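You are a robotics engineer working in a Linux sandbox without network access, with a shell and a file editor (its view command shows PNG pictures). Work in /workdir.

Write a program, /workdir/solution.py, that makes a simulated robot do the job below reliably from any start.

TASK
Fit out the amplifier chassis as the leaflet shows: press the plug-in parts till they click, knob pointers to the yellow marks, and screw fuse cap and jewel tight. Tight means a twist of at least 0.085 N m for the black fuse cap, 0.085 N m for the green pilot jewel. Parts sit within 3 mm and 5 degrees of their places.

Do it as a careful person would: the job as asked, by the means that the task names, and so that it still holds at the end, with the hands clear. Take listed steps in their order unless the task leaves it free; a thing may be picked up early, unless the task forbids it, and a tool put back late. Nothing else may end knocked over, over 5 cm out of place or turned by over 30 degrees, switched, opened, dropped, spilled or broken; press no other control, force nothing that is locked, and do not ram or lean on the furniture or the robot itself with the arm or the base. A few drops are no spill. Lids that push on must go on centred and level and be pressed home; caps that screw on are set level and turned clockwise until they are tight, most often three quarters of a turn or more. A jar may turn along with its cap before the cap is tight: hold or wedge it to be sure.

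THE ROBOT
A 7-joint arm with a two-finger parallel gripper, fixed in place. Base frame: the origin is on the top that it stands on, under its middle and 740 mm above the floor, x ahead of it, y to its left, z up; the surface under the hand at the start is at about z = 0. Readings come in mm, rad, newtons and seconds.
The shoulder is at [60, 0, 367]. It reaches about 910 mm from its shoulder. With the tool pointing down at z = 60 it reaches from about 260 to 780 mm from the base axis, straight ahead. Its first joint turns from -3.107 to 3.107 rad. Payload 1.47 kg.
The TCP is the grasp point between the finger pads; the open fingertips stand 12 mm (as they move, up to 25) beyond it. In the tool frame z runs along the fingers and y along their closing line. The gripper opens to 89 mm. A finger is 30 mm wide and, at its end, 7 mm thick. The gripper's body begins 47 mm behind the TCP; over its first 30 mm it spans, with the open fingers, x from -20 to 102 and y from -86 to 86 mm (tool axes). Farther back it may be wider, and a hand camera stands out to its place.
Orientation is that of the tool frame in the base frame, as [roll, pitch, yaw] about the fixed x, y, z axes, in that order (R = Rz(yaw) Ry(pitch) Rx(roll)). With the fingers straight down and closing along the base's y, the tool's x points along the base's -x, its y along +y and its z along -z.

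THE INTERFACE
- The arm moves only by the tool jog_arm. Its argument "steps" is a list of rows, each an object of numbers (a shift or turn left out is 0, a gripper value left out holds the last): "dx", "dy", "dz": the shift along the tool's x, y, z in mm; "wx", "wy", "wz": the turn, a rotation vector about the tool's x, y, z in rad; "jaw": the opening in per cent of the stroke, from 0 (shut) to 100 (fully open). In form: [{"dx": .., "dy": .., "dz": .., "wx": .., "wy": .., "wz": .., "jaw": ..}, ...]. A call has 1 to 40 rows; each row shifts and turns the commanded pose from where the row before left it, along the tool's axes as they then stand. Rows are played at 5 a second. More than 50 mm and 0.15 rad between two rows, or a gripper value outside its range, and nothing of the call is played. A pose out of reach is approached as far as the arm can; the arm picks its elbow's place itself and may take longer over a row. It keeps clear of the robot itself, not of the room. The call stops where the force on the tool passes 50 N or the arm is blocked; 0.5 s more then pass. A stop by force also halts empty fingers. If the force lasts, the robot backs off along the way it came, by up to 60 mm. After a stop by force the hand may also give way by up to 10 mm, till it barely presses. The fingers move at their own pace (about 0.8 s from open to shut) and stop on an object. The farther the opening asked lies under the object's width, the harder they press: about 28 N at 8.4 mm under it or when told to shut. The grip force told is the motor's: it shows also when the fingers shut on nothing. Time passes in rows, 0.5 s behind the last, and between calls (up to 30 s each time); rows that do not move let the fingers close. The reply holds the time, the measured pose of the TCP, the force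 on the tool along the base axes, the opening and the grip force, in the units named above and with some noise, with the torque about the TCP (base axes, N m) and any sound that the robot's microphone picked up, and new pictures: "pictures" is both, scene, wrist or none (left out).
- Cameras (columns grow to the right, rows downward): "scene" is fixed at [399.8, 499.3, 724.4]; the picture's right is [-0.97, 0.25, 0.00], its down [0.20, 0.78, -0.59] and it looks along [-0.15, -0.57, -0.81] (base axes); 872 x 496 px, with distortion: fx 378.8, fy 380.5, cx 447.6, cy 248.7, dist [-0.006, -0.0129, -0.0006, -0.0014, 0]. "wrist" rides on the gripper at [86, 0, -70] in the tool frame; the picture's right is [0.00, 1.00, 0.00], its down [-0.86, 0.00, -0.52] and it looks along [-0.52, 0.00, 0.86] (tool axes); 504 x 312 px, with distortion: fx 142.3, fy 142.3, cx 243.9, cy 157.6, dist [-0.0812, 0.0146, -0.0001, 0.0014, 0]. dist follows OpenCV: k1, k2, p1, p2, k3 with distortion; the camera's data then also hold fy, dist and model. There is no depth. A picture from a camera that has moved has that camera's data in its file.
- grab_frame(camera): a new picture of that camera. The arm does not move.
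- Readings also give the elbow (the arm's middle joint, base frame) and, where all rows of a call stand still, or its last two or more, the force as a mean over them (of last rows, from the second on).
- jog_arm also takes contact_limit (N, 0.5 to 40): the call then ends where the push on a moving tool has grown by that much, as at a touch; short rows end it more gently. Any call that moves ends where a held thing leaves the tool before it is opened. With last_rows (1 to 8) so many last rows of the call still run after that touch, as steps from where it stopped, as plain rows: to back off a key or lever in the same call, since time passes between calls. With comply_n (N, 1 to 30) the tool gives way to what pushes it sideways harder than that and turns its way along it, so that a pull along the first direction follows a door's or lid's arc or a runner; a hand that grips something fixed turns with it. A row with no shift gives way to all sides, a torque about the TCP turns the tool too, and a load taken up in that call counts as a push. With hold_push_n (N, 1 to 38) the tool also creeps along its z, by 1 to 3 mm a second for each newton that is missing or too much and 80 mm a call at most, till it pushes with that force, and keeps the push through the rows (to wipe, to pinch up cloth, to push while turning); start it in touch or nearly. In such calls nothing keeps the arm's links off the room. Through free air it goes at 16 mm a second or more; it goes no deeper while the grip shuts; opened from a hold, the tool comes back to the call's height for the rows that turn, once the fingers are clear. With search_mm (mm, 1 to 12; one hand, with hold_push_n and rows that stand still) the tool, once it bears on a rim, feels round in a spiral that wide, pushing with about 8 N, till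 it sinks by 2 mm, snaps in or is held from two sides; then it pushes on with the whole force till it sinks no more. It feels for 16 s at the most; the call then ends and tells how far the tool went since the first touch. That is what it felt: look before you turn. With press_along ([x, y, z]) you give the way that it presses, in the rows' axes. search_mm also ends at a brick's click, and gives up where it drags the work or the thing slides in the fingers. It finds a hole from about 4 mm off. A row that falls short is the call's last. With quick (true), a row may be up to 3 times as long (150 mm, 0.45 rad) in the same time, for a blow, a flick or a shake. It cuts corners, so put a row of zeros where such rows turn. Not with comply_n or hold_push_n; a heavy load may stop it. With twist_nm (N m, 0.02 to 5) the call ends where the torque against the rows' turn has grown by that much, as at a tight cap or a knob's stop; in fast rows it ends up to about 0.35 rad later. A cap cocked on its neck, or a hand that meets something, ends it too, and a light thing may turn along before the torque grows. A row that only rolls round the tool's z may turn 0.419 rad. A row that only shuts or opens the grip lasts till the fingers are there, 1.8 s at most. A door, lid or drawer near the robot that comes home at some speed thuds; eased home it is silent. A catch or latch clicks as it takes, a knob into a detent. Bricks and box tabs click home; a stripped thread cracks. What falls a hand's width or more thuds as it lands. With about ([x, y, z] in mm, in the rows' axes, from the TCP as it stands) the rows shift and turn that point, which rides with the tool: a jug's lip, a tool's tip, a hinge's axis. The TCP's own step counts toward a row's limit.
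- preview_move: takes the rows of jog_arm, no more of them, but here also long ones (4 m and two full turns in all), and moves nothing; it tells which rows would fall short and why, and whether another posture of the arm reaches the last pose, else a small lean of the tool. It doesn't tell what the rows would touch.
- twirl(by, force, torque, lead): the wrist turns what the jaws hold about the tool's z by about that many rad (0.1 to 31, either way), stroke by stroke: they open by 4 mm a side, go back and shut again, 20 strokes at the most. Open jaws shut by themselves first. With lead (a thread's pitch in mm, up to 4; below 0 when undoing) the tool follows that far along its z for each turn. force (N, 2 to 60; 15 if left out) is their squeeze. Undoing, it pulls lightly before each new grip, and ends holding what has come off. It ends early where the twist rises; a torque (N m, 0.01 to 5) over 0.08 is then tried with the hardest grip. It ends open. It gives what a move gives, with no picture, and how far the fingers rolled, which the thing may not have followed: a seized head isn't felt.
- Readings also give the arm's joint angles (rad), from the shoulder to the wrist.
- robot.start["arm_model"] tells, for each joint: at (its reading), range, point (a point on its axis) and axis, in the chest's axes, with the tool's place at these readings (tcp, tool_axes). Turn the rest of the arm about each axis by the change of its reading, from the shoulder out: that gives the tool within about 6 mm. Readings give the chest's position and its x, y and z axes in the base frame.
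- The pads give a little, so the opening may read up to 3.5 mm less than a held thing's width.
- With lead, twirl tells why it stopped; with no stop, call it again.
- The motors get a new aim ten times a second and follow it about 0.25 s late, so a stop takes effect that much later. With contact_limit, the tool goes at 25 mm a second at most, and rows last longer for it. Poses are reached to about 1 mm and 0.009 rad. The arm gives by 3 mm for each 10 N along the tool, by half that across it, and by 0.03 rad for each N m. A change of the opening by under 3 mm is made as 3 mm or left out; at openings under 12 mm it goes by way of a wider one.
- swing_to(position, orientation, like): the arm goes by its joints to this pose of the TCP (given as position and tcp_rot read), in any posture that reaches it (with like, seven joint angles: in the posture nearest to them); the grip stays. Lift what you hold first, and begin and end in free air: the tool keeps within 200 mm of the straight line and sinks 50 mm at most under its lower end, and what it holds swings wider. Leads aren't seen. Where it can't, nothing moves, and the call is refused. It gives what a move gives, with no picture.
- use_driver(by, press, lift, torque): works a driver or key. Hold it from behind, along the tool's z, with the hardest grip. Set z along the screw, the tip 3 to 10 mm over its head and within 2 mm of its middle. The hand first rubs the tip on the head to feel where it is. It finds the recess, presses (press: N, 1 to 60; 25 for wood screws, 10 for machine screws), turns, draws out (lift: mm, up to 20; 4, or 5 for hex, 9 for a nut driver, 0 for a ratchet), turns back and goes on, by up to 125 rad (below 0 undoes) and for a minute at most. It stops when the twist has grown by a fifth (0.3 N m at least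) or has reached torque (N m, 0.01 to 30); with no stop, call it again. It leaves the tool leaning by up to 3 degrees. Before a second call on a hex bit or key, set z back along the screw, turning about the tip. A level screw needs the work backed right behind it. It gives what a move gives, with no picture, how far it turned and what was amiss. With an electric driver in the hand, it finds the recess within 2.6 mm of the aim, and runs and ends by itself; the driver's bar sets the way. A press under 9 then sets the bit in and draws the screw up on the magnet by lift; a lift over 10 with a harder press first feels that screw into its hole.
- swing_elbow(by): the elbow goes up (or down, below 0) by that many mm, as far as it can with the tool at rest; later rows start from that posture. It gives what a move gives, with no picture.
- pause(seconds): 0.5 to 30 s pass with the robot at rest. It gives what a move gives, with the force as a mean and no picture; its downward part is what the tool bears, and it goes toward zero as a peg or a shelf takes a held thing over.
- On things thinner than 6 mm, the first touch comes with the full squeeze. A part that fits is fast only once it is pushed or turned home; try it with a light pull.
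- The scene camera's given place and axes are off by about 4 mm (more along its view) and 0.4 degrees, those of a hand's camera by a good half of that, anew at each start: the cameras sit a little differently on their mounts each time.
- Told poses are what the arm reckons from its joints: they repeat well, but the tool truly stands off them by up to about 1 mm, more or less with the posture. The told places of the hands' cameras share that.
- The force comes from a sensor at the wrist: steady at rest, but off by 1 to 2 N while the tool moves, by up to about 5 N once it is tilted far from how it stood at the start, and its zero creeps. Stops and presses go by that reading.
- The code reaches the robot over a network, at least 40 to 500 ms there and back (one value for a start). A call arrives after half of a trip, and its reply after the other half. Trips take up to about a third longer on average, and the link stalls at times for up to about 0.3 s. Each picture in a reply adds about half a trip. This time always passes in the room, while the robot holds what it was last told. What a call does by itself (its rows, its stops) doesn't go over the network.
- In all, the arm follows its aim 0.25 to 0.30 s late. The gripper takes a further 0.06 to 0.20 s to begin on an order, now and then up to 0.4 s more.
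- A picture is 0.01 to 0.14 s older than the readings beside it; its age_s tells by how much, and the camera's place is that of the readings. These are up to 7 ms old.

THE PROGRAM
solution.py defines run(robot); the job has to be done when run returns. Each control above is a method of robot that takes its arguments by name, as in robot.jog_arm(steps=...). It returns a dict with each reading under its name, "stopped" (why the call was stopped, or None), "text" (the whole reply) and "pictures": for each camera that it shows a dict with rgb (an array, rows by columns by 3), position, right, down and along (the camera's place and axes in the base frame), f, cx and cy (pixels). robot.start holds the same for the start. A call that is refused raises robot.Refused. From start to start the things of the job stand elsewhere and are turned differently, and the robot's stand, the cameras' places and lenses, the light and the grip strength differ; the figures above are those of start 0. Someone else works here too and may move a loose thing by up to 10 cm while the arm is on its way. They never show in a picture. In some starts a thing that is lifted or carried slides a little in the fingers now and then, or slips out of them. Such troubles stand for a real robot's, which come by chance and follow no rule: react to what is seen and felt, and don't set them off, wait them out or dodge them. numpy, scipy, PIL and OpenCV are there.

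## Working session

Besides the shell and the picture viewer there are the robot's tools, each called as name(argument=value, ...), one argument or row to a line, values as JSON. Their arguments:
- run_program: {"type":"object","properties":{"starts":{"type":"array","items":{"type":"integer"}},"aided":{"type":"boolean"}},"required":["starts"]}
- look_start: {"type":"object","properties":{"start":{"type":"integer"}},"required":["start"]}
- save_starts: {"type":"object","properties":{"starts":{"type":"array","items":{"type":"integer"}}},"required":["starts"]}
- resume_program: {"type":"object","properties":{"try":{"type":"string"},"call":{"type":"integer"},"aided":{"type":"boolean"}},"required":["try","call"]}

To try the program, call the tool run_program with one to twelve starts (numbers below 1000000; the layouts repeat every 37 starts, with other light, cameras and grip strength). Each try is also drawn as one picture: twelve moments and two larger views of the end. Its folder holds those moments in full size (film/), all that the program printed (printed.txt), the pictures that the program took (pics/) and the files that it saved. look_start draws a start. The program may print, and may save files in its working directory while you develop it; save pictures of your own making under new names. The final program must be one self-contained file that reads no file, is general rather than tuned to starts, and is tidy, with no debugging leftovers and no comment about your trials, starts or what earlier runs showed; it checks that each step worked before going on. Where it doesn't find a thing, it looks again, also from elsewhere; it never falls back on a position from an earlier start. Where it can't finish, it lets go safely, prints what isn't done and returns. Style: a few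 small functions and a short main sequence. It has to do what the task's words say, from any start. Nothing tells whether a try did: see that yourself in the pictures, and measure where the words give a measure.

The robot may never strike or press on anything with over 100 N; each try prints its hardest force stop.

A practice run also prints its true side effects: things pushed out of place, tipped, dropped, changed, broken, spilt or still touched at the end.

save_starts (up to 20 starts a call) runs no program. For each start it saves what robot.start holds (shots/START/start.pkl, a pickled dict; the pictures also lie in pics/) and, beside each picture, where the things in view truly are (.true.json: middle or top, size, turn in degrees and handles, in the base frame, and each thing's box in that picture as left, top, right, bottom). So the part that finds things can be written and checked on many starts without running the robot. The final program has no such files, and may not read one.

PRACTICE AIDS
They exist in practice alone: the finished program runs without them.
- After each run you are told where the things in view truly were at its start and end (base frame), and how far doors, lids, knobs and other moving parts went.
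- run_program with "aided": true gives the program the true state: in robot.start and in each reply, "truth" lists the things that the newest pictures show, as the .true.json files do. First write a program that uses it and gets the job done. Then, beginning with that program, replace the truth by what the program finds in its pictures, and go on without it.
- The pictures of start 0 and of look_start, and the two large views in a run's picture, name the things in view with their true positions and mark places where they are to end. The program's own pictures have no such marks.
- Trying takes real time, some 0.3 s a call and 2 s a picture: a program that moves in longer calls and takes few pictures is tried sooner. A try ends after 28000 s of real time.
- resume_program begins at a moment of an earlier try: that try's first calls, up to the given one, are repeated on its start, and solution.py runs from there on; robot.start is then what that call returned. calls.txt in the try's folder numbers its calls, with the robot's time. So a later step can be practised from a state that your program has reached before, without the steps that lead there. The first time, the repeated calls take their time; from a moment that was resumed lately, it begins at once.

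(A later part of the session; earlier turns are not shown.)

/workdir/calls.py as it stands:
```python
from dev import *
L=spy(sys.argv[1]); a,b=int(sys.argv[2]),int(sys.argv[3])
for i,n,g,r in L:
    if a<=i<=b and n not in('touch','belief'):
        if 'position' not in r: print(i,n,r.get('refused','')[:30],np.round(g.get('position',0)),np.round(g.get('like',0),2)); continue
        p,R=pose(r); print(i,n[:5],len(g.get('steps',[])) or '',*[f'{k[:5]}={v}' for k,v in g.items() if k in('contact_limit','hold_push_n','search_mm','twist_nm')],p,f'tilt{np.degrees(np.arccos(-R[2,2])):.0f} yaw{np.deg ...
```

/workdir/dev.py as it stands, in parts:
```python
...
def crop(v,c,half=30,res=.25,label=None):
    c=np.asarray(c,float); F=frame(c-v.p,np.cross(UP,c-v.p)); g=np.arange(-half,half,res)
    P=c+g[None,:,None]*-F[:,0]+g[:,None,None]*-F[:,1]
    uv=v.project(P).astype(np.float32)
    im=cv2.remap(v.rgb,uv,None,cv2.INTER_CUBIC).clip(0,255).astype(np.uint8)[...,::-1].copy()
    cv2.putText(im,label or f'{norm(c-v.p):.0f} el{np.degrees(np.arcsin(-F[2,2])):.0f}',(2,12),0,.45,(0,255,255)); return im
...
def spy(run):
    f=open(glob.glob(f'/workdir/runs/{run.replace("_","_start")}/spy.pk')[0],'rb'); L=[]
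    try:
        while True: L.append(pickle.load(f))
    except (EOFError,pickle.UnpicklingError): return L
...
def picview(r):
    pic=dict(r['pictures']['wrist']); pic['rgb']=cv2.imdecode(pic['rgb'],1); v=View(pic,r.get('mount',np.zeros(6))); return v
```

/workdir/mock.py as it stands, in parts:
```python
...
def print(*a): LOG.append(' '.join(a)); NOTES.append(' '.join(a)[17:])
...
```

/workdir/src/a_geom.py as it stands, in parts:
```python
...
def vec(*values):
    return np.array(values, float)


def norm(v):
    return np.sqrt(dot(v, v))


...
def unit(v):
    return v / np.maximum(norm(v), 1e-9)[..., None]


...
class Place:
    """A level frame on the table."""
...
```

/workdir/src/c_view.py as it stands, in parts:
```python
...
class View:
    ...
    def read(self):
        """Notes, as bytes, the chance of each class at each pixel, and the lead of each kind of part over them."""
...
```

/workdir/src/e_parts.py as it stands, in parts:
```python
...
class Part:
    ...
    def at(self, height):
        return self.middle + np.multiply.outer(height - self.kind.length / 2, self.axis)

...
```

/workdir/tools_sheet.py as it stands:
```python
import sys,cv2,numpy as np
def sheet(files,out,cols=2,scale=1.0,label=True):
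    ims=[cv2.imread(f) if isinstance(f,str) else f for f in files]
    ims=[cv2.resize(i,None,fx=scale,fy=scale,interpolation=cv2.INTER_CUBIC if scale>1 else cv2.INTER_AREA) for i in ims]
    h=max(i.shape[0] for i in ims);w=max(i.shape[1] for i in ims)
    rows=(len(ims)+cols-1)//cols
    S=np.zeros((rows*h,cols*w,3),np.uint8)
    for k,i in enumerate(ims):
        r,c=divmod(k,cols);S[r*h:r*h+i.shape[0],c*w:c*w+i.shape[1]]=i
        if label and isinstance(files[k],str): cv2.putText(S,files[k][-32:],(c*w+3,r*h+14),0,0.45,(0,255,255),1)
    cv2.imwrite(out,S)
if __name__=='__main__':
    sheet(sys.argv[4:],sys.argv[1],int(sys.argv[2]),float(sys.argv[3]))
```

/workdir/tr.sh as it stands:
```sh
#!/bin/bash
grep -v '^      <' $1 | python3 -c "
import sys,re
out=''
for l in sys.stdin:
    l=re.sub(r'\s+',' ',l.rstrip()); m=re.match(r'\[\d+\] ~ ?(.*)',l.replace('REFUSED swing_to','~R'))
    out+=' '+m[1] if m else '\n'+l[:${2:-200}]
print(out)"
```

```bash
cd /workdir && export OMP_NUM_THREADS=1 OPENBLAS_NUM_THREADS=1 && python3 calls.py 038_198 596 616 | cut -c1-230; echo; python3 calls.py 038_197 626 651 | cut -c1-200; echo; python3 calls.py 038_202 572 594 | cut -c1-200
```

```text
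596 jog_a 1 [ 257.7 -122.1   48.6] tilt0 yaw-124 F [0.1, -0.4, 0.2] op 23.7  
597 jog_a 9 [ 257.4 -121.8   91.1] tilt0 yaw-124 F [0.1, -0.3, 0.4] op 23.7  
598 jog_a 6 [ 257.  -122.5  235.6] tilt0 yaw-124 F [0.2, -0.2, 0.1] op 23.7  
599 swing_to it found no way there; nothing [ 443. -100.  194.] [ 1.17 -0.05 -1.73  2.57 -2.02 -0.19  2.69]
600 swing  [ 417.  -153.7  197. ] tilt24 yaw-110 F [-0.4, -0.2, 1.2] op 23.7   [ 0.82 -0.64 -1.35  2.72 -1.46  0.6   2.56] 
601 swing_to it found no way there; nothing [ 443. -100.  194.] [ 1.17 -0.05 -1.73  2.57 -2.02 -0.19  2.69]
602 swing  [ 451.5 -133.3  191.6] tilt31 yaw-93 F [0.2, -0.2, 1.2] op 23.7   [ 0.99 -0.38 -1.54  2.65 -1.74  0.23  2.61] 
603 swing  [ 442.7 -100.8  194.4] tilt30 yaw-71 F [-0.1, 0.0, 0.9] op 23.7   [ 1.02 -0.03 -1.6   2.6  -1.92 -0.2   2.57] [ 1.17 -0.05 -1.73  2.57 -2.02 -0.19  2.69]
604 swing  [248.4 -23.8 235. ] tilt0 yaw-45 F [0.3, 0.0, 0.2] op 23.7   [ 1.53  0.85 -2.15  2.73 -2.37 -1.12  2.7 ] 
605 jog_a 5 [237.  -21.6 132.4] tilt0 yaw-45 F [-0.1, -0.2, 0.2] op 23.7  
606 grab_frame  0 0
607 jog_a 2 [236.8 -22.7 132.3] tilt0 yaw-45 F [0.1, -0.5, 0.0] op 23.7  
608 jog_a 31 conta=2.5 [235.9 -22.6  97.4] tilt0 yaw-45 F [-2.3, -0.6, 0.6] op 23.7 stopped in row 24: the force on the tool changed by as much  
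609 jog_a 8 searc=3 hold_=11 [235.2 -23.8  85.2] tilt4 yaw-45 F [-2.1, 1.2, 21.7] op 23.9 stopped in row 8: the force on the tool passed its limit at  snap
610 jog_a 3 [235.2 -24.1  89.4] tilt4 yaw-45 F [0.2, -3.3, -3.4] op 23.9  
611 jog_a 3 [235.2 -24.4  89.5] tilt4 yaw-45 F [-1.9, 1.6, 1.8] op 23.9  
612 jog_a 3 [235.2 -24.4  89.5] tilt4 yaw-45 F [0.1, 0.2, 0.8] op 23.9  
613 jog_a 1 [235.2 -24.4  89.5] tilt4 yaw-45 F [0.0, -0.3, 0.6] op 35.6  
614 jog_a 9 [235.2 -24.  132.5] tilt4 yaw-45 F [-0.4, -0.1, 0.4] op 35.6  
615 jog_a 5 [247.  -23.7 235.3] tilt4 yaw-45 F [-0.1, -0.3, 0.3] op 35.6  
616 jog_a 1 [247.3 -23.7 235.1] tilt4 yaw-45 F [0.3, -0.1, 0.5] op 88.9  

626 jog_a 6 [255.7 -72.7 235.7] tilt0 yaw-169 F [0.2, 0.9, -1.0] op 23.1  
627 swing  [266.8  15.7 235.1] tilt0 yaw-135 F [0.1, 0.6, -1.0] op 23.1   [ 1.49 -0.68 -1.02  2.65  2.46 -1.01  0.21] 
628 jog_a 5 [266.1  13.2 132.6] tilt0 yaw-135 F [0.2, 0.9, -0.5] op 23.1  
629 grab_frame  0 0
630 jog_a 2 [266.4  15.7 132.7] tilt0 yaw-135 F [0.1, 0.8, -0.6] op 23.1  
631 jog_a 31 conta=2.5 [266.7  15.1 100. ] tilt0 yaw-135 F [1.2, -1.9, -0.9] op 23.1 stopped in row 24: the force on the tool changed by as much  
632 jog_a 8 searc=3 hold_=11 [270.1  16.7  98.9] tilt2 yaw-135 F [-2.6, -0.6, 5.0] op 23.1  
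633 jog_a 3 [270.   16.6  98.9] tilt3 yaw-135 F [-1.7, -0.3, 0.6] op 23.1  
634 jog_a 2 [270.3  16.8 100.5] tilt2 yaw-135 F [-1.9, -0.8, -1.3] op 23.1  
635 jog_a 7 conta=3.5 [270.   16.7 101.2] tilt2 yaw-135 F [0.0, -1.1, 0.2] op 23.1 stopped in row 6: the force on the tool changed by as much a 
636 jog_a 8 conta=3.5 [270.2  16.5 100.8] tilt3 yaw-135 F [-0.6, 0.2, -0.8] op 23.1 stopped in row 6: the force on the tool changed by as much a 
637 jog_a 2 [270.3  16.4 100.4] tilt3 yaw-135 F [-0.8, 0.6, 3.0] op 23.1  
638 jog_a 3 [269.6  17.5  99.1] tilt1 yaw-135 F [-1.4, 2.8, 8.0] op 23.1  
639 jog_a 3 [269.4  17.9  98.5] tilt0 yaw-135 F [-2.1, 3.9, 14.2] op 23.1  
640 jog_a 3 [269.3  18.1  98. ] tilt0 yaw-135 F [-1.2, 1.7, 22.3] op 23.1  
641 jog_a 3 [269.6  18.1  97.8] tilt0 yaw-135 F [-0.1, 3.0, 23.3] op 23.1  
642 jog_a 3 [269.6  18.2  97.6] tilt0 yaw-135 F [-1.1, 3.5, 27.6] op 23.1  
643 jog_a 3 [269.4  18.1  97.6] tilt0 yaw-135 F [2.5, 2.2, -5.0] op 23.1  
644 jog_a 3 [269.4  18.1  97.7] tilt0 yaw-135 F [0.4, 1.3, -0.5] op 23.1  
645 jog_a 1 [270.6  18.3  97.6] tilt0 yaw-135 F [0.4, 1.0, -0.4] op 36.1  
646 jog_a 7 [270.1  18.5 132.4] tilt0 yaw-135 F [0.2, 1.0, -0.8] op 36.1  
647 jog_a 5 [266.   14.9 234.9] tilt0 yaw-135 F [0.1, 0.9, -1.0] op 36.1  
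648 jog_a 1 [266.   14.9 234.9] tilt0 yaw-135 F [0.0, 0.8, -0.9] op 0.0  
649 swing  [266.8  15.7 234.9] tilt0 yaw-120 F [0.4, 0.7, -0.8] op 0.0   [ 1.54 -0.73 -1.03  2.66  2.41 -1.05  0.02] 
650 jog_a 5 [266.4  15.3 143.9] tilt0 yaw-120 F [0.2, 0.9, -0.5] op 0.0  
651 jog_a 31 conta=2.5 [266.4  15.  108.4] tilt0 yaw-120 F [0.2, 0.6, 0.0] op 0.0 stopped in row 26: the force on the tool changed by as much  

572 jog_a 9 [257.5 -73.6  91.3] tilt0 yaw101 F [0.0, 0.0, 0.1] op 23.8  
573 jog_a 6 [256.9 -73.6 234.7] tilt0 yaw101 F [-0.1, 0.2, 0.2] op 23.8  
574 swing  [259.4  28.  235.1] tilt0 yaw135 F [0.7, -0.3, 0.0] op 23.8   [ 1.83  0.76 -2.13  2.68 -2.41 -1.05 -0.08] 
575 jog_a 5 [258.4  27.5 132. ] tilt0 yaw135 F [0.3, -0.1, 0.3] op 23.8  
576 grab_frame  0 0
577 jog_a 2 [258.4  27.5 132.1] tilt0 yaw135 F [0.3, 0.0, 0.3] op 23.8  
578 jog_a 31 conta=2.5 [258.7  27.7  97.8] tilt0 yaw135 F [0.1, -0.4, 0.5] op 23.8 stopped in row 25: the force on the tool changed by as much  
579 jog_a 8 searc=3 hold_=11 [258.5  26.5  96.7] tilt2 yaw135 F [-0.1, 0.4, 2.5] op 23.8 stopped in row 8: it sank and bears again, or is held from t 
580 jog_a 2 [258.4  26.7  98.5] tilt2 yaw135 F [0.1, 0.5, 0.5] op 23.8  
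581 jog_a 7 conta=3.5 [258.5  26.7  98.4] tilt1 yaw135 F [-0.5, -0.6, 0.8] op 23.8 stopped in row 5: the force on the tool changed by as much a 
582 jog_a 7 conta=3.5 [256.3  24.   98.2] tilt2 yaw135 F [0.3, -0.1, 0.3] op 23.8  
583 jog_a 3 [256.6  24.1  97.9] tilt1 yaw135 F [-1.3, -1.9, 5.9] op 23.8  
584 jog_a 3 [256.6  24.9  97.9] tilt1 yaw135 F [-1.0, 0.9, 18.8] op 23.8  
585 jog_a 3 [256.7  25.1  97.8] tilt0 yaw135 F [-0.3, 3.4, 26.6] op 23.8  
586 jog_a 3 [255.9  26.1  99.8] tilt0 yaw135 F [0.0, 0.0, -0.1] op 23.8  
587 jog_a 1 [255.6  26.2 100.2] tilt0 yaw135 F [0.0, 0.1, 0.2] op 36.4  
588 jog_a 7 [255.8  26.1 132.1] tilt0 yaw135 F [0.2, -0.2, 0.1] op 36.4  
589 jog_a 5 [259.5  27.7 235.4] tilt0 yaw135 F [0.5, 0.2, 0.2] op 36.4  
590 jog_a 1 [259.5  27.7 235.3] tilt0 yaw135 F [0.3, 0.3, 0.2] op 0.0  
591 swing  [258.8  27.2 235. ] tilt0 yaw150 F [0.3, 0.2, 0.2] op 0.0   [ 1.8   0.78 -2.12  2.68 -2.39 -1.08 -0.38] 
592 jog_a 5 [259.5  28.1 143.1] tilt0 yaw150 F [0.4, -0.1, 0.3] op 0.0  
593 jog_a 31 conta=2.5 [260.   28.1  97.3] tilt0 yaw150 F [0.3, 0.2, 0.3] op 0.0  
594 jog_a 9 [259.9  27.8 143.5] tilt0 yaw150 F [0.1, 0.0, 0.1] op 0.0  
```

```bash
cd /workdir && for d in runs/034_* runs/035_* runs/037_* runs/038_*; do echo -n "${d:5:3}_${d:14} "; ./tr.sh $d/trace.txt 200 | awk '/fit \[link/{f=1} /fit \[fuse \(/{f=0} f' | grep " insert" | head -1 | sed -e 's/.*take <link plug//; s/ s0\.[0-9]* v0.0>//' | cut -c1-190; done
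```

```text
034_86  [256.1 -73.1 23.5] up s0.58 v2.3> (lean -0 w24.0 o36 s0.0 h13 r1.4) [256.1 -73.1 48.9] tilt0 insert sh0.0 T7.0 search 3 [-0.1 -0.1 -4.7] snap
034_87  [ 256. -122.6 23.5] up s0.59 v1.9> (lean -0 w24.0 o36 s0.0 h13 r1.4) [ 256. -122.6 48.9] tilt0 insert R sh0.0 T6.8 rim? w4.0 w3.9 SIDE1 T6.3 search 3 [-2.1 0.2 -4.3] snap
034_88  [ 165.6 -196. 23.5] up s0.64 v1.9> (lean -0 w24.0 o36 s0.0 h13 r1.4) [ 165.6 -196. 48.9] tilt0 insert sh0.8 T6.7 search 3 [-1.7 -1.6 -3.3] 0.1/8 -0.2/14(d1.5) snap -2.1/15(d1.9)
034_89  [258. -73.4 23.5] up s0.64 v2.1> (lean -0 w24.0 o36 s0.0 h13 r1.4) [258. -73.4 48.9] tilt0 insert sh0.4 T6.1 search 3 [-0.4 -1.7 -4.5] snap
034_90  [257. -72.1 23.5] up s0.63 v2.1> (lean -0 w24.0 o36 s0.0 h13 r1.4) [257. -72.1 48.9] tilt0 insert sh0.0 T7.6 rim? w1.4 w6.6 SIDE1 T8.4 search 3 [-0.2 -1.2 -5.3] in? w3.9 w3.9 SIDE1 -0.2/8 s
034_91  [257.2 -72.7 23.5] up s0.66 v2.2> (lean -0 w24.0 o36 s0.0 h13 r1.4) [257.2 -72.7 48.9] tilt0 insert sh0.0 T7.8 search 3 [-1.4 1.3 -4.9] snap
034_92  [ 256. -172. 23.5] up s0.63 v2.1> (lean -0 w24.0 o36 s0.0 h13 r1.4) [ 256. -172. 48.9] tilt0 insert sh0.0 T7.2 search 3 [ 0.2 -0.3 -4.5] snap
034_93  [ 256.3 -171.8 23.5] up s0.64 v2.2> (lean -0 w24.0 o36 s0.0 h13 r1.4) [ 256.3 -171.8 48.9] tilt0 insert sh1.4 T8.2 rim? w3.7 w4.0 SIDE1 T8.2 search 3 [-0.3 1.9 -4. ] in? w3.9 w4.0 SIDE1 sna
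034_94  [ 256. -122.9 23.5] up s0.61 v2.2> (lean -0 w24.0 o36 s0.0 h13 r1.4) [ 256. -122.9 48.9] tilt0 insert sh0.9 T6.6 search 3 [-1.4 -0.3 -2.7] 0.0/6 -0.1/13 snap -2.6/11
034_95  [256.1 -23.2 23.5] up s0.59 v1.9> (lean -0 w24.0 o36 s0.0 h13 r1.4) [256.1 -23.2 48.9] tilt0 insert sh0.0 T6.2 search 3 [-0.9 -0.1 -4.3] snap
034_96  [258.1 -22.7 23.5] up s0.64 v1.8> (lean -0 w24.0 o36 s0.0 h13 r1.4) [258.1 -22.7 48.9] tilt0 insert sh0.0 T7.4 rim? w3.9 w3.6 SIDE1 T6.5 search 3 [-1. 0.8 -1.3] in? w3.9 w3.9 SIDE1 -0.1/9 -
034_97  [257.1 -72.8 23.5] up s0.64 v1.8> (lean -0 w24.0 o36 s0.0 h13 r1.4) [257.1 -72.8 48.9] tilt0 insert sh0.0 T6.9 search 3 [-1.8 1.2 -2.5] 0.0/8(d1.6) -0.1/16(d2.0) snap -2.6/15(d2.3)
035_135  [ 208. -122.3 23.5] up (lean -0 w24.0 o36 s0.0 h13 r1.4) [ 208. -122.3 48.9] tilt0 insert sh0.0 T7.1 search 3 [-0.2 -0.5 -1.5] -0.2/10 -0.6/16 snap -2.9/14
035_136  [256.1 -73.7 23.5] up (lean -0 w24.0 o36 s0.0 h13 r1.4) [256.1 -73.7 48.9] tilt0 insert sh0.0 T6.4 search 3 [ 0.4 2.5 -1.2] 0.4/7 0.1/13 -1.3/16 -1.7/23 -1.7/24 press T5.4 5.3/6 5.2/13 4.4/
035_137  [257.5 -74.2 23.5] up (lean -0 w24.0 o36 s0.0 h13 r1.4) [257.5 -74.2 48.9] tilt0 insert sh0.1 T7.8 search 3 [ 0.1 -1. -1.2] 0.0/8 -0.6/15 snap -3.4/14
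035_138  [257.4 -72.2 23.5] up (lean -0 w24.0 o36 s0.0 h13 r1.4) [257.4 -72.2 48.9] tilt0 insert sh0.0 T8.2 search 3 [-1.1 0.8 -4.8] snap
035_139  [257.5 -21.7 23.5] up (lean -0 w24.0 o36 s0.0 h13 r1.4) [257.5 -21.7 48.9] tilt0 insert sh0.0 T6.0 search 3 [ 0. -0.1 -2.9] -0.1/8 -0.3/17 snap -2.6/15
035_140  [257.9 -72. 23.5] up (lean -0 w24.0 o36 s0.0 h13 r1.4) [257.9 -72. 48.9] tilt0 insert sh0.0 T6.7 search 3 [-0.1 -0.2 -4.6] snap
035_141  [ 125.8 -230.8 23.5] up (lean -0 w24.0 o36 s0.0 h13 r1.4) [ 125.8 -230.8 48.9] tilt0 insert sh0.0 T5.6 search 3 [ 0.3 1.9 -4.1] snap
035_142  [256.9 25.9 23.5] up (lean -0 w24.0 o36 s0.0 h13 r1.4) [256.9 25.9 48.9] tilt0 insert sh0.4 T6.9 search 3 [-0.2 -0.7 -3.9] snap
035_143  [ 255.9 -174.4 23.5] up (lean -0 w24.0 o36 s0.0 h13 r1.4) [ 255.9 -174.4 48.9] tilt0 insert sh0.4 T6.3 search 3 [ 0.6 0.1 -0.7] SIDE1 -1.0/7 -1.5/14 -2.5/18 -3.5/23 snap -5.4/19
035_144  [257.6 -24. 23.5] up (lean -0 w24.0 o36 s0.0 h13 r1.4) [257.6 -24. 48.9] tilt0 insert sh0.0 T9.4 search 3 [-2.1 0.8 -1.5] SIDE1 -0.7/8 -1.7/13 -2.8/18 -3.6/23 snap -5.9/18
035_145  [256.2 -72. 23.5] up (lean -0 w24.0 o36 s0.0 h13 r1.4) [256.2 -72. 48.9] tilt0 insert sh0.0 T7.1 search 3 [-0.7 0.8 -2.2] 0.0/9 0.1/18 snap -2.5/14
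035_147  [ 257.2 -172.9 23.5] up (lean -0 w24.0 o36 s0.0 h13 r1.4) [ 257.2 -172.9 48.9] tilt0 insert sh0.0 T7.6 search 3 [-0.7 1.7 -3.4] 0.1/6 -0.3/13 snap -1.3/17
037_185  [ 199.5 -163.2 23.5] up (lean -0 w24.0 o36 s0.0 h13 r1.4) [ 199.5 -163.2 48.9] tilt0 insert sh0.1 T7.8 search 3 [ 0.4 0.9 -4.3] snap
037_186  [ 256.5 -173.7 23.5] up (lean -0 w24.0 o36 s0.0 h13 r1.4) [ 256.5 -173.7 48.9] tilt0 insert sh0.0 T8.1 search 3 [ 0.1 -1.1 -0.6] SIDE1 -0.6/10 -1.7/16 -2.4/21 snap -5.1/17
037_187  [ 130.2 -231.8 23.5] up (lean -0 w24.0 o36 s0.0 h13 r1.4) [ 130.2 -231.8 48.9] tilt0 insert sh0.0 T8.3 search 3 [ 0.3 1.9 -2.2] -0.1/8 -0.1/15(d1.6) -0.6/22 snap -2.6/16(d1.9)
037_188  [ 130.7 -232.2 23.5] up (lean -0 w24.0 o36 s0.0 h13 r1.4) [ 130.7 -232.2 48.9] tilt0 insert sh0.0 T8.0 search 3 [-1.8 -1. -1.2] 0.0/6 -0.5/12 -1.3/18 snap -4.0/16
037_189  [256.8 27.9 23.5] up (lean -0 w24.0 o36 s0.0 h13 r1.4) [256.8 27.9 48.9] tilt0 insert sh1.1 T7.1 search 3 [-0.1 -2. -2.5] 0.0/6 -0.2/13(d1.5) snap -1.9/14(d1.6)
037_190  [257.2 -74.2 23.5] up (lean -0 w24.0 o36 s0.0 h13 r1.4) [257.2 -74.2 48.9] tilt0 insert sh0.7 T6.8 search 3 [ 0. 0.8 -1.6] 0.0/8 -0.3/17 snap -2.8/15
037_191  [255.8 -72.5 23.5] up (lean -0 w24.0 o36 s0.0 h13 r1.4) [255.8 -72.5 48.9] tilt0 insert sh0.7 T6.5 search 3 [-4.1 -1.3 -2.3] 0.3/6 0.3/14 -0.1/19 snap -2.5/18(d1.7)
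037_192  [256.4 28.5 23.5] up (lean -0 w24.0 o36 s0.0 h13 r1.4) [256.4 28.5 48.9] tilt0 insert R R R R R sh0.5 T6.8 search 3 [-1. 1.5 -1.6] -0.1/6 -0.2/13(d1.5) -0.9/20(d1.7) -1.3/23(d1.7) -3.3/20(d
037_193  [ 256.4 -172.9 23.5] up (lean -0 w24.0 o36 s0.0 h13 r1.4) [ 256.4 -172.9 48.9] tilt0 insert sh0.9 T6.5 search 3 [ 0.2 -1.2 -2.5] 0.0/8 -0.2/16 snap -2.6/16
037_194  [257.5 -74.5 23.5] up (lean -0 w24.0 o36 s0.0 h13 r1.4) [257.5 -74.5 48.9] tilt0 insert sh1.4 T7.8 search 3 [-0.6 -1.9 -1.7] -0.2/8 -0.3/16(d1.6) -1.0/20(d1.8) snap -3.9/16(d1.8)
037_195  [257.4 -72.1 23.5] up (lean -0 w24.0 o36 s0.0 h13 r1.4) [257.4 -72.1 48.9] tilt0 insert sh0.0 T6.5 search 3 [-3.4 -0.1 -2.4] 0.2/10 -0.1/18 -0.6/22(d1.5) snap -3.3/18(d1.6)
037_196  [257.9 -22.8 23.5] up (lean -0 w24.0 o36 s0.0 h13 r1.4) [257.9 -22.8 48.9] tilt0 insert sh0.0 T7.1 search 3 [-2.1 -1.8 -4.9] -0.1/8 snap -0.7/12
038_183  [ 205.7 -173.3 23.5] up (lean -0 w24.0 o36 s0.0 h13 r1.4) [ 205.7 -173.3 48.9] tilt0 insert sh0.0 T6.6 search 3 [ 0. 1.7 -2.2] 0.1/8 0.0/18 snap -2.2/17(d1.8)
038_197  [256.1 -72.9 23.5] up (lean -0 w24.0 o36 s0.0 h13 r1.4) [256.1 -72.9 48.9] tilt0 insert sh0.0 T9.4 search 3 [ 3.5 1.6 -1.1] SIDE1 -1.3/8 -1.9/15(d1.7) -2.4/23(d2.0) -2.6/24(d1.8) -2.8/28(d1
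038_198  [ 257. -122.3 23.5] up (lean -0 w24.0 o36 s0.0 h13 r1.4) [ 257. -122.3 48.9] tilt0 insert R R sh0.0 T7.3 search 3 [ -0.8 -1.4 -10.4] snap stopped in row 8: the force on the tool passed its 
038_199  [ 165.7 -197.9 23.5] up (lean -0 w24.0 o36 s0.0 h13 r1.4) [ 165.7 -197.9 48.9] tilt0 insert sh0.8 T6.0 search 3 [-0.3 -0.2 -4.7] snap
038_200  [256.2 -74.7 23.5] up (lean -0 w24.0 o36 s0.0 h13 r1.4) [256.2 -74.7 48.9] tilt0 insert sh0.0 T6.4 search 3 [-0.4 -0.2 -5.3] snap
038_201  [258.3 -72.7 23.5] up (lean -0 w24.0 o36 s0.0 h13 r1.4) [258.3 -72.7 48.9] tilt0 insert sh0.0 T6.5 search 3 [-1.1 0.5 -4.7] snap
038_202  [257.2 -73.6 23.5] up (lean -0 w24.0 o36 s0.0 h13 r1.4) [257.2 -73.6 48.9] tilt0 insert sh0.0 T7.4 search 3 [-0.2 -1.1 0.1] SIDE1 0.0/18 -0.1/26 press T-4.5
038_203  [ 254.6 -175. 23.5] up (lean -0 w24.0 o36 s0.0 h13 r1.4) [ 254.6 -175. 48.9] tilt0 insert sh0.0 T9.4 search 3 [-1.6 -3.9 -2.1] SIDE1 -1.4/9 -2.3/14 -3.2/19 snap -6.0/16
038_204  [ 256.5 -172.6 23.5] up (lean -0 w24.0 o36 s0.0 h13 r1.4) [ 256.5 -172.6 48.9] tilt0 insert sh1.2 T7.5 search 3 [-0.1 -1.4 -1.8] -0.1/6 -0.1/14 -1.0/18 snap -4.0/17
038_205  [ 257.6 -123.9 23.5] up (lean -0 w24.0 o36 s0.0 h13 r1.4) [ 257.6 -123.9 48.9] tilt0 insert sh0.7 T6.7 search 3 [-0.4 -0.8 -5.1] snap
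038_206  [257.2 -24.3 23.5] up (lean -0 w24.0 o36 s0.0 h13 r1.4) [257.2 -24.3 48.9] tilt0 insert sh0.0 T6.0 search 3 [-1.3 0.8 -2.4] -0.1/8 -0.2/16 snap -2.4/16
038_207  [256.3 -22.3 23.5] up (lean -0 w24.0 o36 s0.0 h13 r1.4) [256.3 -22.3 48.9] tilt0 insert sh0.0 T7.0 search 3 [ 0.6 -0.8 -0.3] SIDE1 -0.9/9 -1.8/15 -2.5/20 snap -5.6/18
```

```bash
cd /workdir && export OMP_NUM_THREADS=1 OPENBLAS_NUM_THREADS=1 && cat > t72.py <<'E'
exec(open('t43.py').read().split("if __name__")[0])
# crops round a socket from the nearest frames after a call: run x y z after half
ims=[]
for arg in sys.argv[1:]:
    run,x,y,z,a,b=arg.split(','); L=spy(run); G=[(n,r) for n,name,_,r in L if name=='grab_frame' and int(a)<=n<=int(b)]
    opts=[]
    for n,r in G:
        pic=r['pictures']['wrist']; c=Place(*r['belief'][2]).at(float(x),float(y),float(z)); d=c-vec(*pic['position'])
        if unit(d)@vec(*pic['along'])>.7: opts.append((norm(d),n,c,r))
    for d,n,c,r in sorted(sorted(opts,key=lambda o:o[0])[:5],key=lambda o:o[1]):
        ims.append(crop(picview(r),c,32,.28,f'{run[4:]} {n} d{d:.0f}'))
        print(run,n,[(t['name'],t['centre'],t['tilt']) for t in r.get('truth',[]) if norm(vec(*t['centre'])-c)<35])
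tile(ims,'v/a.png',5)
E
python3 t72.py 038_198,152,-10,68,605,800 038_197,152,-10,68,628,780 038_202,152,-10,68,575,730
```

```text
038_198 606 []
038_198 673 []
038_198 690 []
038_198 754 []
038_198 764 []
038_197 629 []
038_197 705 []
038_197 709 []
038_197 770 []
038_197 774 []
038_202 576 []
038_202 656 []
038_202 659 []
038_202 665 []
038_202 723 []
```

View /workdir/v/a.png

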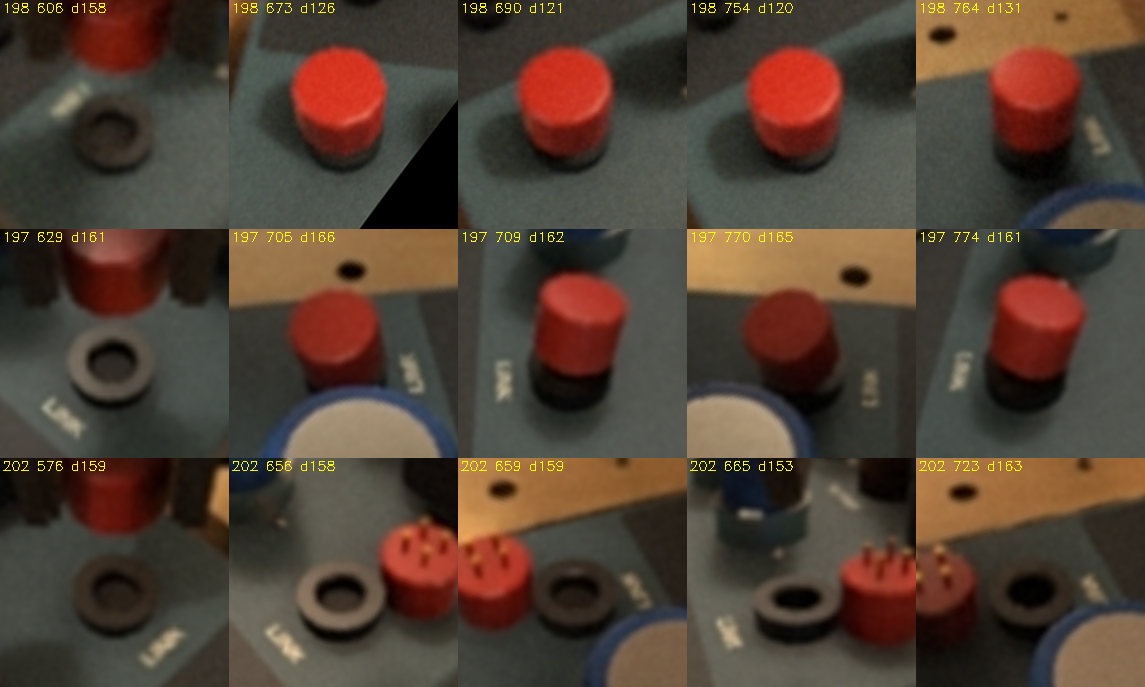

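```bash
cd /workdir && export OMP_NUM_THREADS=1 OPENBLAS_NUM_THREADS=1 && cat > t73.py <<'E'
import sys,re,glob,collections,numpy as np
S=collections.defaultdict(list)
for d in sorted(sum([glob.glob(f'runs/{r}_*') for r in sys.argv[1:]],[])):
    t=open(d+'/trace.txt').read()
    for part in re.split(r'\[\d+\] fit \[',t)[1:]:
        name=part.split(' (')[0]
        for ins in part.split('~insert')[1:]:
            ins=re.split(r'!!|examine',ins)[0]
            a,*b=re.split(r'~press|~screw|~align',ins); T=re.findall(r'~T(-?\d+\.\d)',a)
            if len(T)!=1: continue
            se=re.findall(r'~search 3 \[\s*(\S+)\s+(\S+)\s+(\S+)\s*\]',a); be=re.findall(r'~(-?\d+\.\d)/(\d+)',a)
            dz=float(se[0][2]) if se else 0; lat=np.hypot(float(se[0][0]),float(se[0][1])) if se else -1
            end=float(T[0])+dz+(float(be[-1][0]) if be else 0)
            F=re.findall(r'~T(-?\d+\.\d)',b[-1]) if b else []
            S[name].append((float(T[0]),lat,end,'snap' in a,float(F[0]) if F else np.nan,'SIDE' in a))
for k,v in S.items():
    v=np.array(v,float); h=np.histogram(v[:,0],np.arange(-1,15))[0]; sn=v[:,3]>0
    print(f'{k:16s} n{len(v)} T(-1..14):',*h,'| search',(v[:,1]>=0).sum(),'side',int(v[:,5].sum()),'| snap',sn.sum(),'end',np.percentile(v[sn,2],[5,50,95]).round(1) if sn.any() else '','| nosnap end',np.percentile(v[~sn,2],[5,50,95]).round(1) if (~sn).any() else '','feel',np.nanpercentile(v[:,4],[0,50,100]).round(1) if np.isfinite(v[:,4]).any() else '')
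E
python3 t73.py 035 037 038; python3 - <<'E'
exec(open('dev.py').read())
for run in ('038_199','038_200','037_186','037_190'):
    L=spy(run); seen=set()
    for n,name,a,r in L:
        for t in r.get('truth',[]):
            if 'link' in t['name'] or 'preamp' in t['name'] and t['tilt']<3: seen.add((t['name'],t['centre'][2],tuple(t['foot_top_z']),tuple(t['size']),t['tilt']))
    print(run,sorted(seen))
E
```

```text
output valve     n72 T(-1..14): 0 0 0 0 0 0 0 0 0 13 51 6 1 0 0 | search 72 side 1 | snap 72 end [0.2 1.3 2.6] | nosnap end  feel 
rectifier valve  n36 T(-1..14): 0 0 0 0 0 0 0 0 0 4 31 1 0 0 0 | search 36 side 0 | snap 36 end [0.  1.1 1.9] | nosnap end  feel 
capacitor        n72 T(-1..14): 0 13 1 1 0 1 0 0 1 0 2 0 21 22 6 | search 53 side 0 | snap 0 end  | nosnap end [ 0.   1.2 12.5] feel [0.1 0.5 0.9]
preamp valve     n106 T(-1..14): 0 0 0 0 0 0 0 13 43 42 3 3 2 0 0 | search 106 side 9 | snap 106 end [0.6 2.1 3.3] | nosnap end  feel 
screening can    n108 T(-1..14): 0 1 13 35 2 3 3 23 15 11 1 0 0 0 0 | search 56 side 0 | snap 9 end [0.  0.6 5.2] | nosnap end [0.5 2.  6.9] feel [1.5 2.1 2.9]
link plug        n36 T(-1..14): 0 0 0 0 0 0 1 16 12 4 3 0 0 0 0 | search 36 side 7 | snap 33 end [0.4 1.8 3.4] | nosnap end [3.7 5.5 7.2] feel [-4.5  5.4  6.6]
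fuse             n36 T(-1..14): 0 4 0 0 0 0 0 0 0 0 0 0 0 0 0 | search 32 side 0 | snap 0 end  | nosnap end [-0.2  0.7 17.5] feel [-1.2  0.4  0.7]
fuse cap         n36 T(-1..14): 0 0 0 1 5 1 0 1 5 10 10 2 0 0 0 | search 29 side 1 | snap 0 end  | nosnap end [2.8 3.4 7.2] feel [-1.3  0.1  0.7]
pilot bulb       n36 T(-1..14): 0 0 2 4 0 0 1 0 4 2 2 10 10 1 0 | search 29 side 0 | snap 21 end [0.2 6.2 9.8] | nosnap end [ 1.4  8.7 10.3] feel [1.8 2.1 2.9]
jewel            n35 T(-1..14): 0 0 0 1 7 15 7 3 0 1 0 0 0 0 0 | search 7 side 0 | snap 0 end  | nosnap end [3.5 4.3 5.6] feel [0.3 0.6 2.6]
knob             n143 T(-1..14): 0 0 3 10 0 1 0 1 0 0 0 1 1 18 62 | search 128 side 0 | snap 0 end  | nosnap end [ 1.5  2.5 13.9] feel [0.9 2.1 2.7]
038_199 [('preamp valve', 30.0, (0.0, 59.0), (21.0, 21.0, 59.0), 0), ('preamp valve', 41.0, (11.0, 70.0), (21.0, 21.0, 59.0), 0), ('preamp valve', 69.0, (40.0, 99.0), (21.0, 21.0, 59.0), 0), ('preamp valve', 70.0, (41.0, 100.0), (21.0, 21.0, 59.0), 0), ('preamp valve', 72.0, (42.0, 101.0), (21.0, 21.0, 59.0), 0), ('preamp valve', 72.0, (42.0, 101.0), (21.0, 21.0, 59.0), 1), ('preamp valve', 82.0, (53.0, 112.0), (21.0, 21.0, 59.0), 0), ('preamp valve', 83.0, (53.0, 112.0), (21.0, 21.0, 59.0), 0), ('preamp valve', 83.0, (53.0, 112.0), (21.0, 21.0, 59.0), 1), ('preamp valve', 83.0, (53.0, 113.0), (21.0, 21.0, 59.0), 1), ('preamp valve', 83.0, (53.0, 113.0), (21.0, 21.0, 59.0), 2), ('preamp valve', 85.0, (55.0, 116.0), (21.0, 21.0, 59.0), 2), ('preamp valve', 85.0, (56.0, 115.0), (21.0, 21.0, 59.0), 2), ('preamp valve', 86.0, (55.0, 116.0), (21.0, 21.0, 59.0), 2), ('preamp valve', 86.0, (56.0, 116.0), (21.0, 21.0, 59.0), 2), ('preamp valve', 89.0, (59.0, 119.0), (21.0, 21.0, 59.0), 2), ('preamp valve', 90.0, (60.0, 120.0), (21.0, 21.0, 59.0), 1),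 ('preamp valve', 90.0, (61.0, 120.0), (21.0, 21.0, 59.0), 0), ('preamp valve', 123.0, (94.0, 153.0), (21.0, 21.0, 59.0), 0), ('preamp valve', 124.0, (94.0, 153.0), (21.0, 21.0, 59.0), 0), ('preamp valve', 124.0, (95.0, 154.0), (21.0, 21.0, 59.0), 0), ('preamp valve', 125.0, (95.0, 154.0), (21.0, 21.0, 59.0), 0), ('preamp valve', 125.0, (95.0, 155.0), (21.0, 21.0, 59.0), 1), ('preamp valve', 125.0, (96.0, 155.0), (21.0, 21.0, 59.0), 0), ('preamp valve', 214.0, (185.0, 244.0), (21.0, 21.0, 59.0), 0), ('preamp valve', 215.0, (185.0, 245.0), (21.0, 21.0, 59.0), 0), ('preamp valve', 215.0, (186.0, 245.0), (21.0, 21.0, 59.0), 0), ('preamp valve', 216.0, (186.0, 246.0), (21.0, 21.0, 59.0), 1), ('preamp valve', 216.0, (187.0, 246.0), (21.0, 21.0, 59.0), 0), ('preamp valve', 228.0, (199.0, 258.0), (21.0, 21.0, 59.0), 0), ('preamp valve', 229.0, (199.0, 258.0), (21.0, 21.0, 59.0), 1)]
038_200 [('preamp valve', 30.0, (0.0, 59.0), (21.0, 21.0, 59.0), 0), ('preamp valve', 41.0, (11.0, 70.0), (21.0, 21.0, 59.0), 0), ('preamp valve', 41.0, (11.0, 70.0), (21.0, 21.0, 59.0), 1), ('preamp valve', 70.0, (41.0, 100.0), (21.0, 21.0, 59.0), 0), ('preamp valve', 73.0, (43.0, 102.0), (21.0, 21.0, 59.0), 0), ('preamp valve', 83.0, (53.0, 112.0), (21.0, 21.0, 59.0), 0), ('preamp valve', 83.0, (53.0, 112.0), (21.0, 21.0, 59.0), 1), ('preamp valve', 83.0, (53.0, 113.0), (21.0, 21.0, 59.0), 0), ('preamp valve', 83.0, (53.0, 113.0), (21.0, 21.0, 59.0), 1), ('preamp valve', 83.0, (53.0, 113.0), (21.0, 21.0, 59.0), 2), ('preamp valve', 86.0, (56.0, 115.0), (21.0, 21.0, 59.0), 0), ('preamp valve', 86.0, (57.0, 116.0), (21.0, 21.0, 59.0), 0), ('preamp valve', 86.0, (57.0, 116.0), (21.0, 21.0, 59.0), 1), ('preamp valve', 89.0, (59.0, 119.0), (21.0, 21.0, 59.0), 2), ('preamp valve', 90.0, (60.0, 119.0), (21.0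, 21.0, 59.0), 0), ('preamp valve', 90.0, (61.0, 120.0), (21.0, 21.0, 59.0), 0), ('preamp valve', 90.0, (61.0, 120.0), (21.0, 21.0, 59.0), 1), ('preamp valve', 91.0, (61.0, 121.0), (21.0, 21.0, 59.0), 2), ('preamp valve', 103.0, (73.0, 133.0), (21.0, 21.0, 59.0), 2), ('preamp valve', 124.0, (94.0, 153.0), (21.0, 21.0, 59.0), 0), ('preamp valve', 124.0, (94.0, 154.0), (21.0, 21.0, 59.0), 0), ('preamp valve', 124.0, (95.0, 154.0), (21.0, 21.0, 59.0), 1), ('preamp valve', 215.0, (185.0, 245.0), (21.0, 21.0, 59.0), 1), ('preamp valve', 215.0, (186.0, 245.0), (21.0, 21.0, 59.0), 1), ('preamp valve', 216.0, (186.0, 245.0), (21.0, 21.0, 59.0), 0), ('preamp valve', 216.0, (186.0, 246.0), (21.0, 21.0, 59.0), 1), ('preamp valve', 216.0, (187.0, 246.0), (21.0, 21.0, 59.0), 0), ('preamp valve', 230.0, (201.0, 260.0), (21.0, 21.0, 59.0), 0)]
037_186 [('preamp valve', 30.0, (0.0, 59.0), (21.0, 21.0, 59.0), 0), ('preamp valve', 41.0, (11.0, 70.0), (21.0, 21.0, 59.0), 0), ('preamp valve', 70.0, (40.0, 100.0), (21.0, 21.0, 59.0), 0), ('preamp valve', 71.0, (41.0, 100.0), (21.0, 21.0, 59.0), 0), ('preamp valve', 83.0, (53.0, 112.0), (21.0, 21.0, 59.0), 0), ('preamp valve', 83.0, (53.0, 112.0), (21.0, 21.0, 59.0), 1), ('preamp valve', 83.0, (53.0, 113.0), (21.0, 21.0, 59.0), 1), ('preamp valve', 83.0, (53.0, 113.0), (21.0, 21.0, 59.0), 2), ('preamp valve', 85.0, (56.0, 115.0), (21.0, 21.0, 59.0), 0), ('preamp valve', 86.0, (56.0, 115.0), (21.0, 21.0, 59.0), 0), ('preamp valve', 86.0, (56.0, 116.0), (21.0, 21.0, 59.0), 1), ('preamp valve', 86.0, (57.0, 116.0), (21.0, 21.0, 59.0), 0), ('preamp valve', 86.0, (57.0, 116.0), (21.0, 21.0, 59.0), 1), ('preamp valve', 90.0, (60.0, 119.0), (21.0, 21.0, 59.0), 0), ('preamp valve', 90.0, (60.0, 120.0), (21.0, 21.0, 59.0), 0), ('preamp valve', 90.0, (61.0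, 120.0), (21.0, 21.0, 59.0), 0), ('preamp valve', 124.0, (94.0, 153.0), (21.0, 21.0, 59.0), 0), ('preamp valve', 124.0, (95.0, 154.0), (21.0, 21.0, 59.0), 0), ('preamp valve', 125.0, (95.0, 154.0), (21.0, 21.0, 59.0), 0), ('preamp valve', 215.0, (185.0, 244.0), (21.0, 21.0, 59.0), 0), ('preamp valve', 215.0, (185.0, 245.0), (21.0, 21.0, 59.0), 0), ('preamp valve', 215.0, (186.0, 245.0), (21.0, 21.0, 59.0), 0), ('preamp valve', 216.0, (186.0, 245.0), (21.0, 21.0, 59.0), 0), ('preamp valve', 216.0, (187.0, 246.0), (21.0, 21.0, 59.0), 0), ('preamp valve', 228.0, (198.0, 258.0), (21.0, 21.0, 59.0), 1)]
037_190 [('preamp valve', 30.0, (0.0, 59.0), (21.0, 21.0, 59.0), 0), ('preamp valve', 41.0, (11.0, 70.0), (21.0, 21.0, 59.0), 0), ('preamp valve', 67.0, (38.0, 97.0), (21.0, 21.0, 59.0), 0), ('preamp valve', 71.0, (41.0, 100.0), (21.0, 21.0, 59.0), 0), ('preamp valve', 72.0, (42.0, 101.0), (21.0, 21.0, 59.0), 0), ('preamp valve', 72.0, (42.0, 101.0), (21.0, 21.0, 59.0), 1), ('preamp valve', 81.0, (52.0, 111.0), (21.0, 21.0, 59.0), 0), ('preamp valve', 83.0, (53.0, 112.0), (21.0, 21.0, 59.0), 0), ('preamp valve', 83.0, (53.0, 112.0), (21.0, 21.0, 59.0), 1), ('preamp valve', 83.0, (53.0, 113.0), (21.0, 21.0, 59.0), 1), ('preamp valve', 83.0, (53.0, 113.0), (21.0, 21.0, 59.0), 2), ('preamp valve', 85.0, (55.0, 115.0), (21.0, 21.0, 59.0), 1), ('preamp valve', 85.0, (55.0, 115.0), (21.0, 21.0, 59.0), 2), ('preamp valve', 86.0, (56.0, 116.0), (21.0, 21.0, 59.0), 1), ('preamp valve', 86.0, (56.0, 116.0), (21.0, 21.0, 59.0), 2), ('preamp valve', 90.0, (60.0, 119.0), (21.0, 21.0, 59.0), 0), ('preamp valve', 90.0, (61.0, 120.0), (21.0, 21.0, 59.0), 1), ('preamp valve', 123.0, (94.0, 153.0), (21.0, 21.0, 59.0), 0), ('preamp valve', 124.0, (94.0, 153.0), (21.0, 21.0, 59.0), 0), ('preamp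 valve', 124.0, (94.0, 154.0), (21.0, 21.0, 59.0), 0), ('preamp valve', 124.0, (95.0, 154.0), (21.0, 21.0, 59.0), 0), ('preamp valve', 215.0, (185.0, 244.0), (21.0, 21.0, 59.0), 0), ('preamp valve', 215.0, (186.0, 245.0), (21.0, 21.0, 59.0), 0), ('preamp valve', 216.0, (186.0, 245.0), (21.0, 21.0, 59.0), 0), ('preamp valve', 216.0, (186.0, 246.0), (21.0, 21.0, 59.0), 0), ('preamp valve', 226.0, (196.0, 255.0), (21.0, 21.0, 59.0), 0), ('preamp valve', 229.0, (200.0, 259.0), (21.0, 21.0, 59.0), 1)]
```

```bash
cd /workdir && ./tr.sh runs/038_start183/trace.txt 200 | awk '/fit \[jewel/{f=1} f' | sed 's/ v0.0//g' | cut -c1-190 | head -34; echo ...; ./tr.sh runs/038_start183/trace.txt 200 | tail -22 | sed 's/ v0.0//g' | cut -c1-190
```

```text
[837] fit [jewel (85, -70)]
[844] examine <jewel [ 145.1 -286.3 32.5] up s0.66>
[844] take <jewel [ 145.1 -286.3 32.5] up s0.66> (lean -0 w24.8 o37 s-5.0 h9 r0.7) [ 142.9 -281.8 52.1] tilt0
[854] put <jewel [ 278.7 -426.4 14.5] up s1.00> (lean -0 w24.8 o37 s-5.0 h9 r0.7) [ 281.2 -430.7 34.1] tilt0 R R R T0.4
[873] examine <jewel [ 276.6 -423.5 14.5] up s0.69>
[873] take <jewel [ 276.6 -423.5 14.5] up s0.69> (lean -0 w24.8 o37 s2.5 h9 r0.7) [ 276.7 -421. 34.1] tilt0
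[882] put <jewel [ 278.7 -426.4 14.5] up s1.00> (lean -0 w24.8 o37 s2.5 h9 r0.7) [ 278.7 -423.9 34.1] tilt0 T0.3
[894] examine <jewel [ 278.7 -426.5 14.5] up s0.58>
[894] take <jewel [ 278.7 -426.5 14.5] up s0.58> (lean -0 w24.8 o37 s-5.0 h9 r0.7) [ 275.9 -430.7 34.1] tilt0
[903] put <jewel [ 278.7 -426.4 14.5] up s1.00> (lean -0 w24.8 o37 s-5.0 h9 r0.7) [ 276.2 -430.7 34.1] tilt0 T0.3
[915] examine <jewel [ 277.7 -424.9 14.5] up s0.69>
[915] take <jewel [ 277.7 -424.9 14.5] up s0.69> (lean -0 w24.8 o37 s-2.5 h9 r0.7) [ 276.9 -427.3 34.1] tilt0
[924] put <jewel [ 278.7 -426.4 14.5] up s1.00> (lean -0 w24.8 o37 s-2.5 h9 r0.7) [ 278.7 -428.9 34.1] tilt0 T0.4
[936] examine <jewel [ 276.6 -426.2 14.5] up s0.69>
[936] take <jewel [ 276.6 -426.2 14.5] up s0.69> (lean -0 w24.8 o37 s2.5 h9 r0.7) [ 274.1 -426. 34.1] tilt0
[946] put <jewel [ 278.7 -426.4 14.5] up s1.00> (lean -0 w24.8 o37 s2.5 h9 r0.7) [ 278.7 -423.9 34.1] tilt0 T-0.9
[952] !! fetch the jewel won't stand up
[958] examine <jewel [ 279.7 -427.9 14.5] up s0.71>
[958] take <jewel [ 279.7 -427.9 14.5] up s0.71> (lean -0 w24.8 o37 s2.5 h9 r0.7) [ 277.4 -428.9 34.1] tilt0
[968] put <jewel [ 159. -434.3 14.5] up s1.00> (lean -0 w24.8 o37 s2.5 h9 r0.7) [ 160.2 -432.1 34.1] tilt0 T0.5
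[980] examine <jewel [ 158.3 -434.3 14.5] up s0.73>
[980] take <jewel [ 158.3 -434.3 14.5] up s0.73> (lean -0 w24.8 o37 s-2.5 h9 r0.7) [ 155.9 -434.8 34.1] tilt0
[989] put <jewel [ 99.1 -438.3 14.5] up s1.00> (lean -0 w24.8 o37 s-2.5 h9 r0.7) [ 96.6 -438.3 34.1] tilt0 T-0.5
[1001] examine <jewel [ 99.1 -437.4 14.5] up s0.75>
[1001] take <jewel [ 99.1 -437.4 14.5] up s0.75> (lean -0 w24.8 o37 s-5.0 h9 r0.7) [ 100.8 -432.7 34.1] tilt0
[1011] put <jewel [ 218.8 -430.3 14.5] up s1.00> (lean -0 w24.8 o37 s-5.0 h9 r0.7) [ 218.8 -435.3 34.1] tilt0 R R R T-0.3
[1030] examine <jewel [ 217.9 -429.2 14.5] up s0.69>
[1030] take <jewel [ 217.9 -429.2 14.5] up s0.69> (lean -0 w24.8 o37 s-5.0 h9 r0.7) [ 218.9 -434.1 34.1] tilt0
[1039] put <jewel [ 17. 498.4 14.5] up s1.00> (lean -0 w24.8 o37 s-5.0 h9 r0.7) [ 17. 503.4 34.1] tilt0 T1.0
[1053] examine <jewel [ 18. 499.9 14.5] up s0.72>
[1053] take <jewel [ 18. 499.9 14.5] up s0.72> (lean -0 w24.8 o37 s5.0 h9 r0.7) [ 20.2 495.4 34.1] tilt0
[1062] put <jewel [112.8 564.8 14.5] up s1.00> (lean -0 w24.8 o37 s5.0 h9 r0.7) [108.5 562.3 34.1] tilt0 T-1.0
[1068] !! fetch the jewel won't stand up
[1074] examine <jewel [111.9 565. 14.5] up s0.73>
...
[2540] put <knob [ 33.4 539.7 9.5] up s1.00> (lean -25 w22.2 o40 s10.0 h13 r0.8) [ 34. 539.7 36. ] tilt25 T0.2
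[2555] examine <knob [ 34. 541.1 9.5] up s0.76>
[2555] take <knob [ 34. 541.1 9.5] up s0.76> (lean -0 w22.1 o40 s2.5 h10 r0.8) [ 33.8 538.6 34.5] tilt0
[2564] put <knob [ 17.5 478.5 9.5] up s1.00> (lean -0 w22.1 o40 s2.5 h10 r0.8) [ 15. 478.5 34.5] tilt0 T0.4
[2570] !! fetch the knob won't stand up
[2576] examine <knob [ 16.6 479.9 9.5] up s0.73>
[2576] take <knob [ 16.6 479.9 9.5] up s0.73> (lean -0 w22.1 o40 s0.0 h10 r0.8) [ 16.6 479.9 34.5] tilt0
[2586] put <knob [ 25.6 358.7 9.5] up s1.00> (lean -0 w22.1 o40 s0.0 h10 r0.8) [ 25.6 358.7 34.5] tilt0 T0.2
[2600] examine <knob [ 25.8 359.8 9.5] up s0.76>
[2600] take <knob [ 25.8 359.8 9.5] up s0.76> (lean -0 w22.1 o40 s2.5 h10 r0.8) [ 27.6 361.5 34.5] tilt0
[2610] put <knob [191.7 570.4 9.5] up s1.00> (lean -0 w22.1 o40 s2.5 h10 r0.8) [189.6 569.2 34.5] tilt0 R R R T0.4
[2629] examine <knob [191.2 571.8 9.5] up s0.77>
[2629] take <knob [191.2 571.8 9.5] up s0.77> (lean -0 w22.1 o40 s-5.0 h10 r0.8) [194.4 568.1 34.5] tilt0
[2638] put <knob [311.4 578.5 9.5] up s1.00> (lean -0 w22.1 o40 s-5.0 h10 r0.8) [316.4 578.5 34.5] tilt0 T-0.4
[2651] examine <knob [311.1 579.7 9.5] up s0.80>
[2651] take <knob [311.1 579.7 9.5] up s0.80> (lean -0 w22.1 o40 s-5.0 h10 r0.8) [309.5 575. 34.5] tilt0
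[2661] put <knob [251.6 574.5 9.5] up s1.00> (lean -0 w22.1 o40 s-5.0 h10 r0.8) [256.6 574.5 34.5] tilt0 T0.6
[2673] examine <knob [253. 575. 9.5] up s0.75>
[2673] take <knob [253. 575. 9.5] up s0.75> (lean -0 w22.1 o40 s5.0 h10 r0.8) [257.1 572.2 34.5] tilt0
[2683] put <knob [ 33.4 539.7 9.5] up s1.00> (lean -0 w22.1 o40 s5.0 h10 r0.8) [ 30.9 535.3 34.5] tilt0 T0.5
[2689] !! fetch the knob won't stand up
[2689] end 111 min, cpu 677 s, rss 229 MB
```

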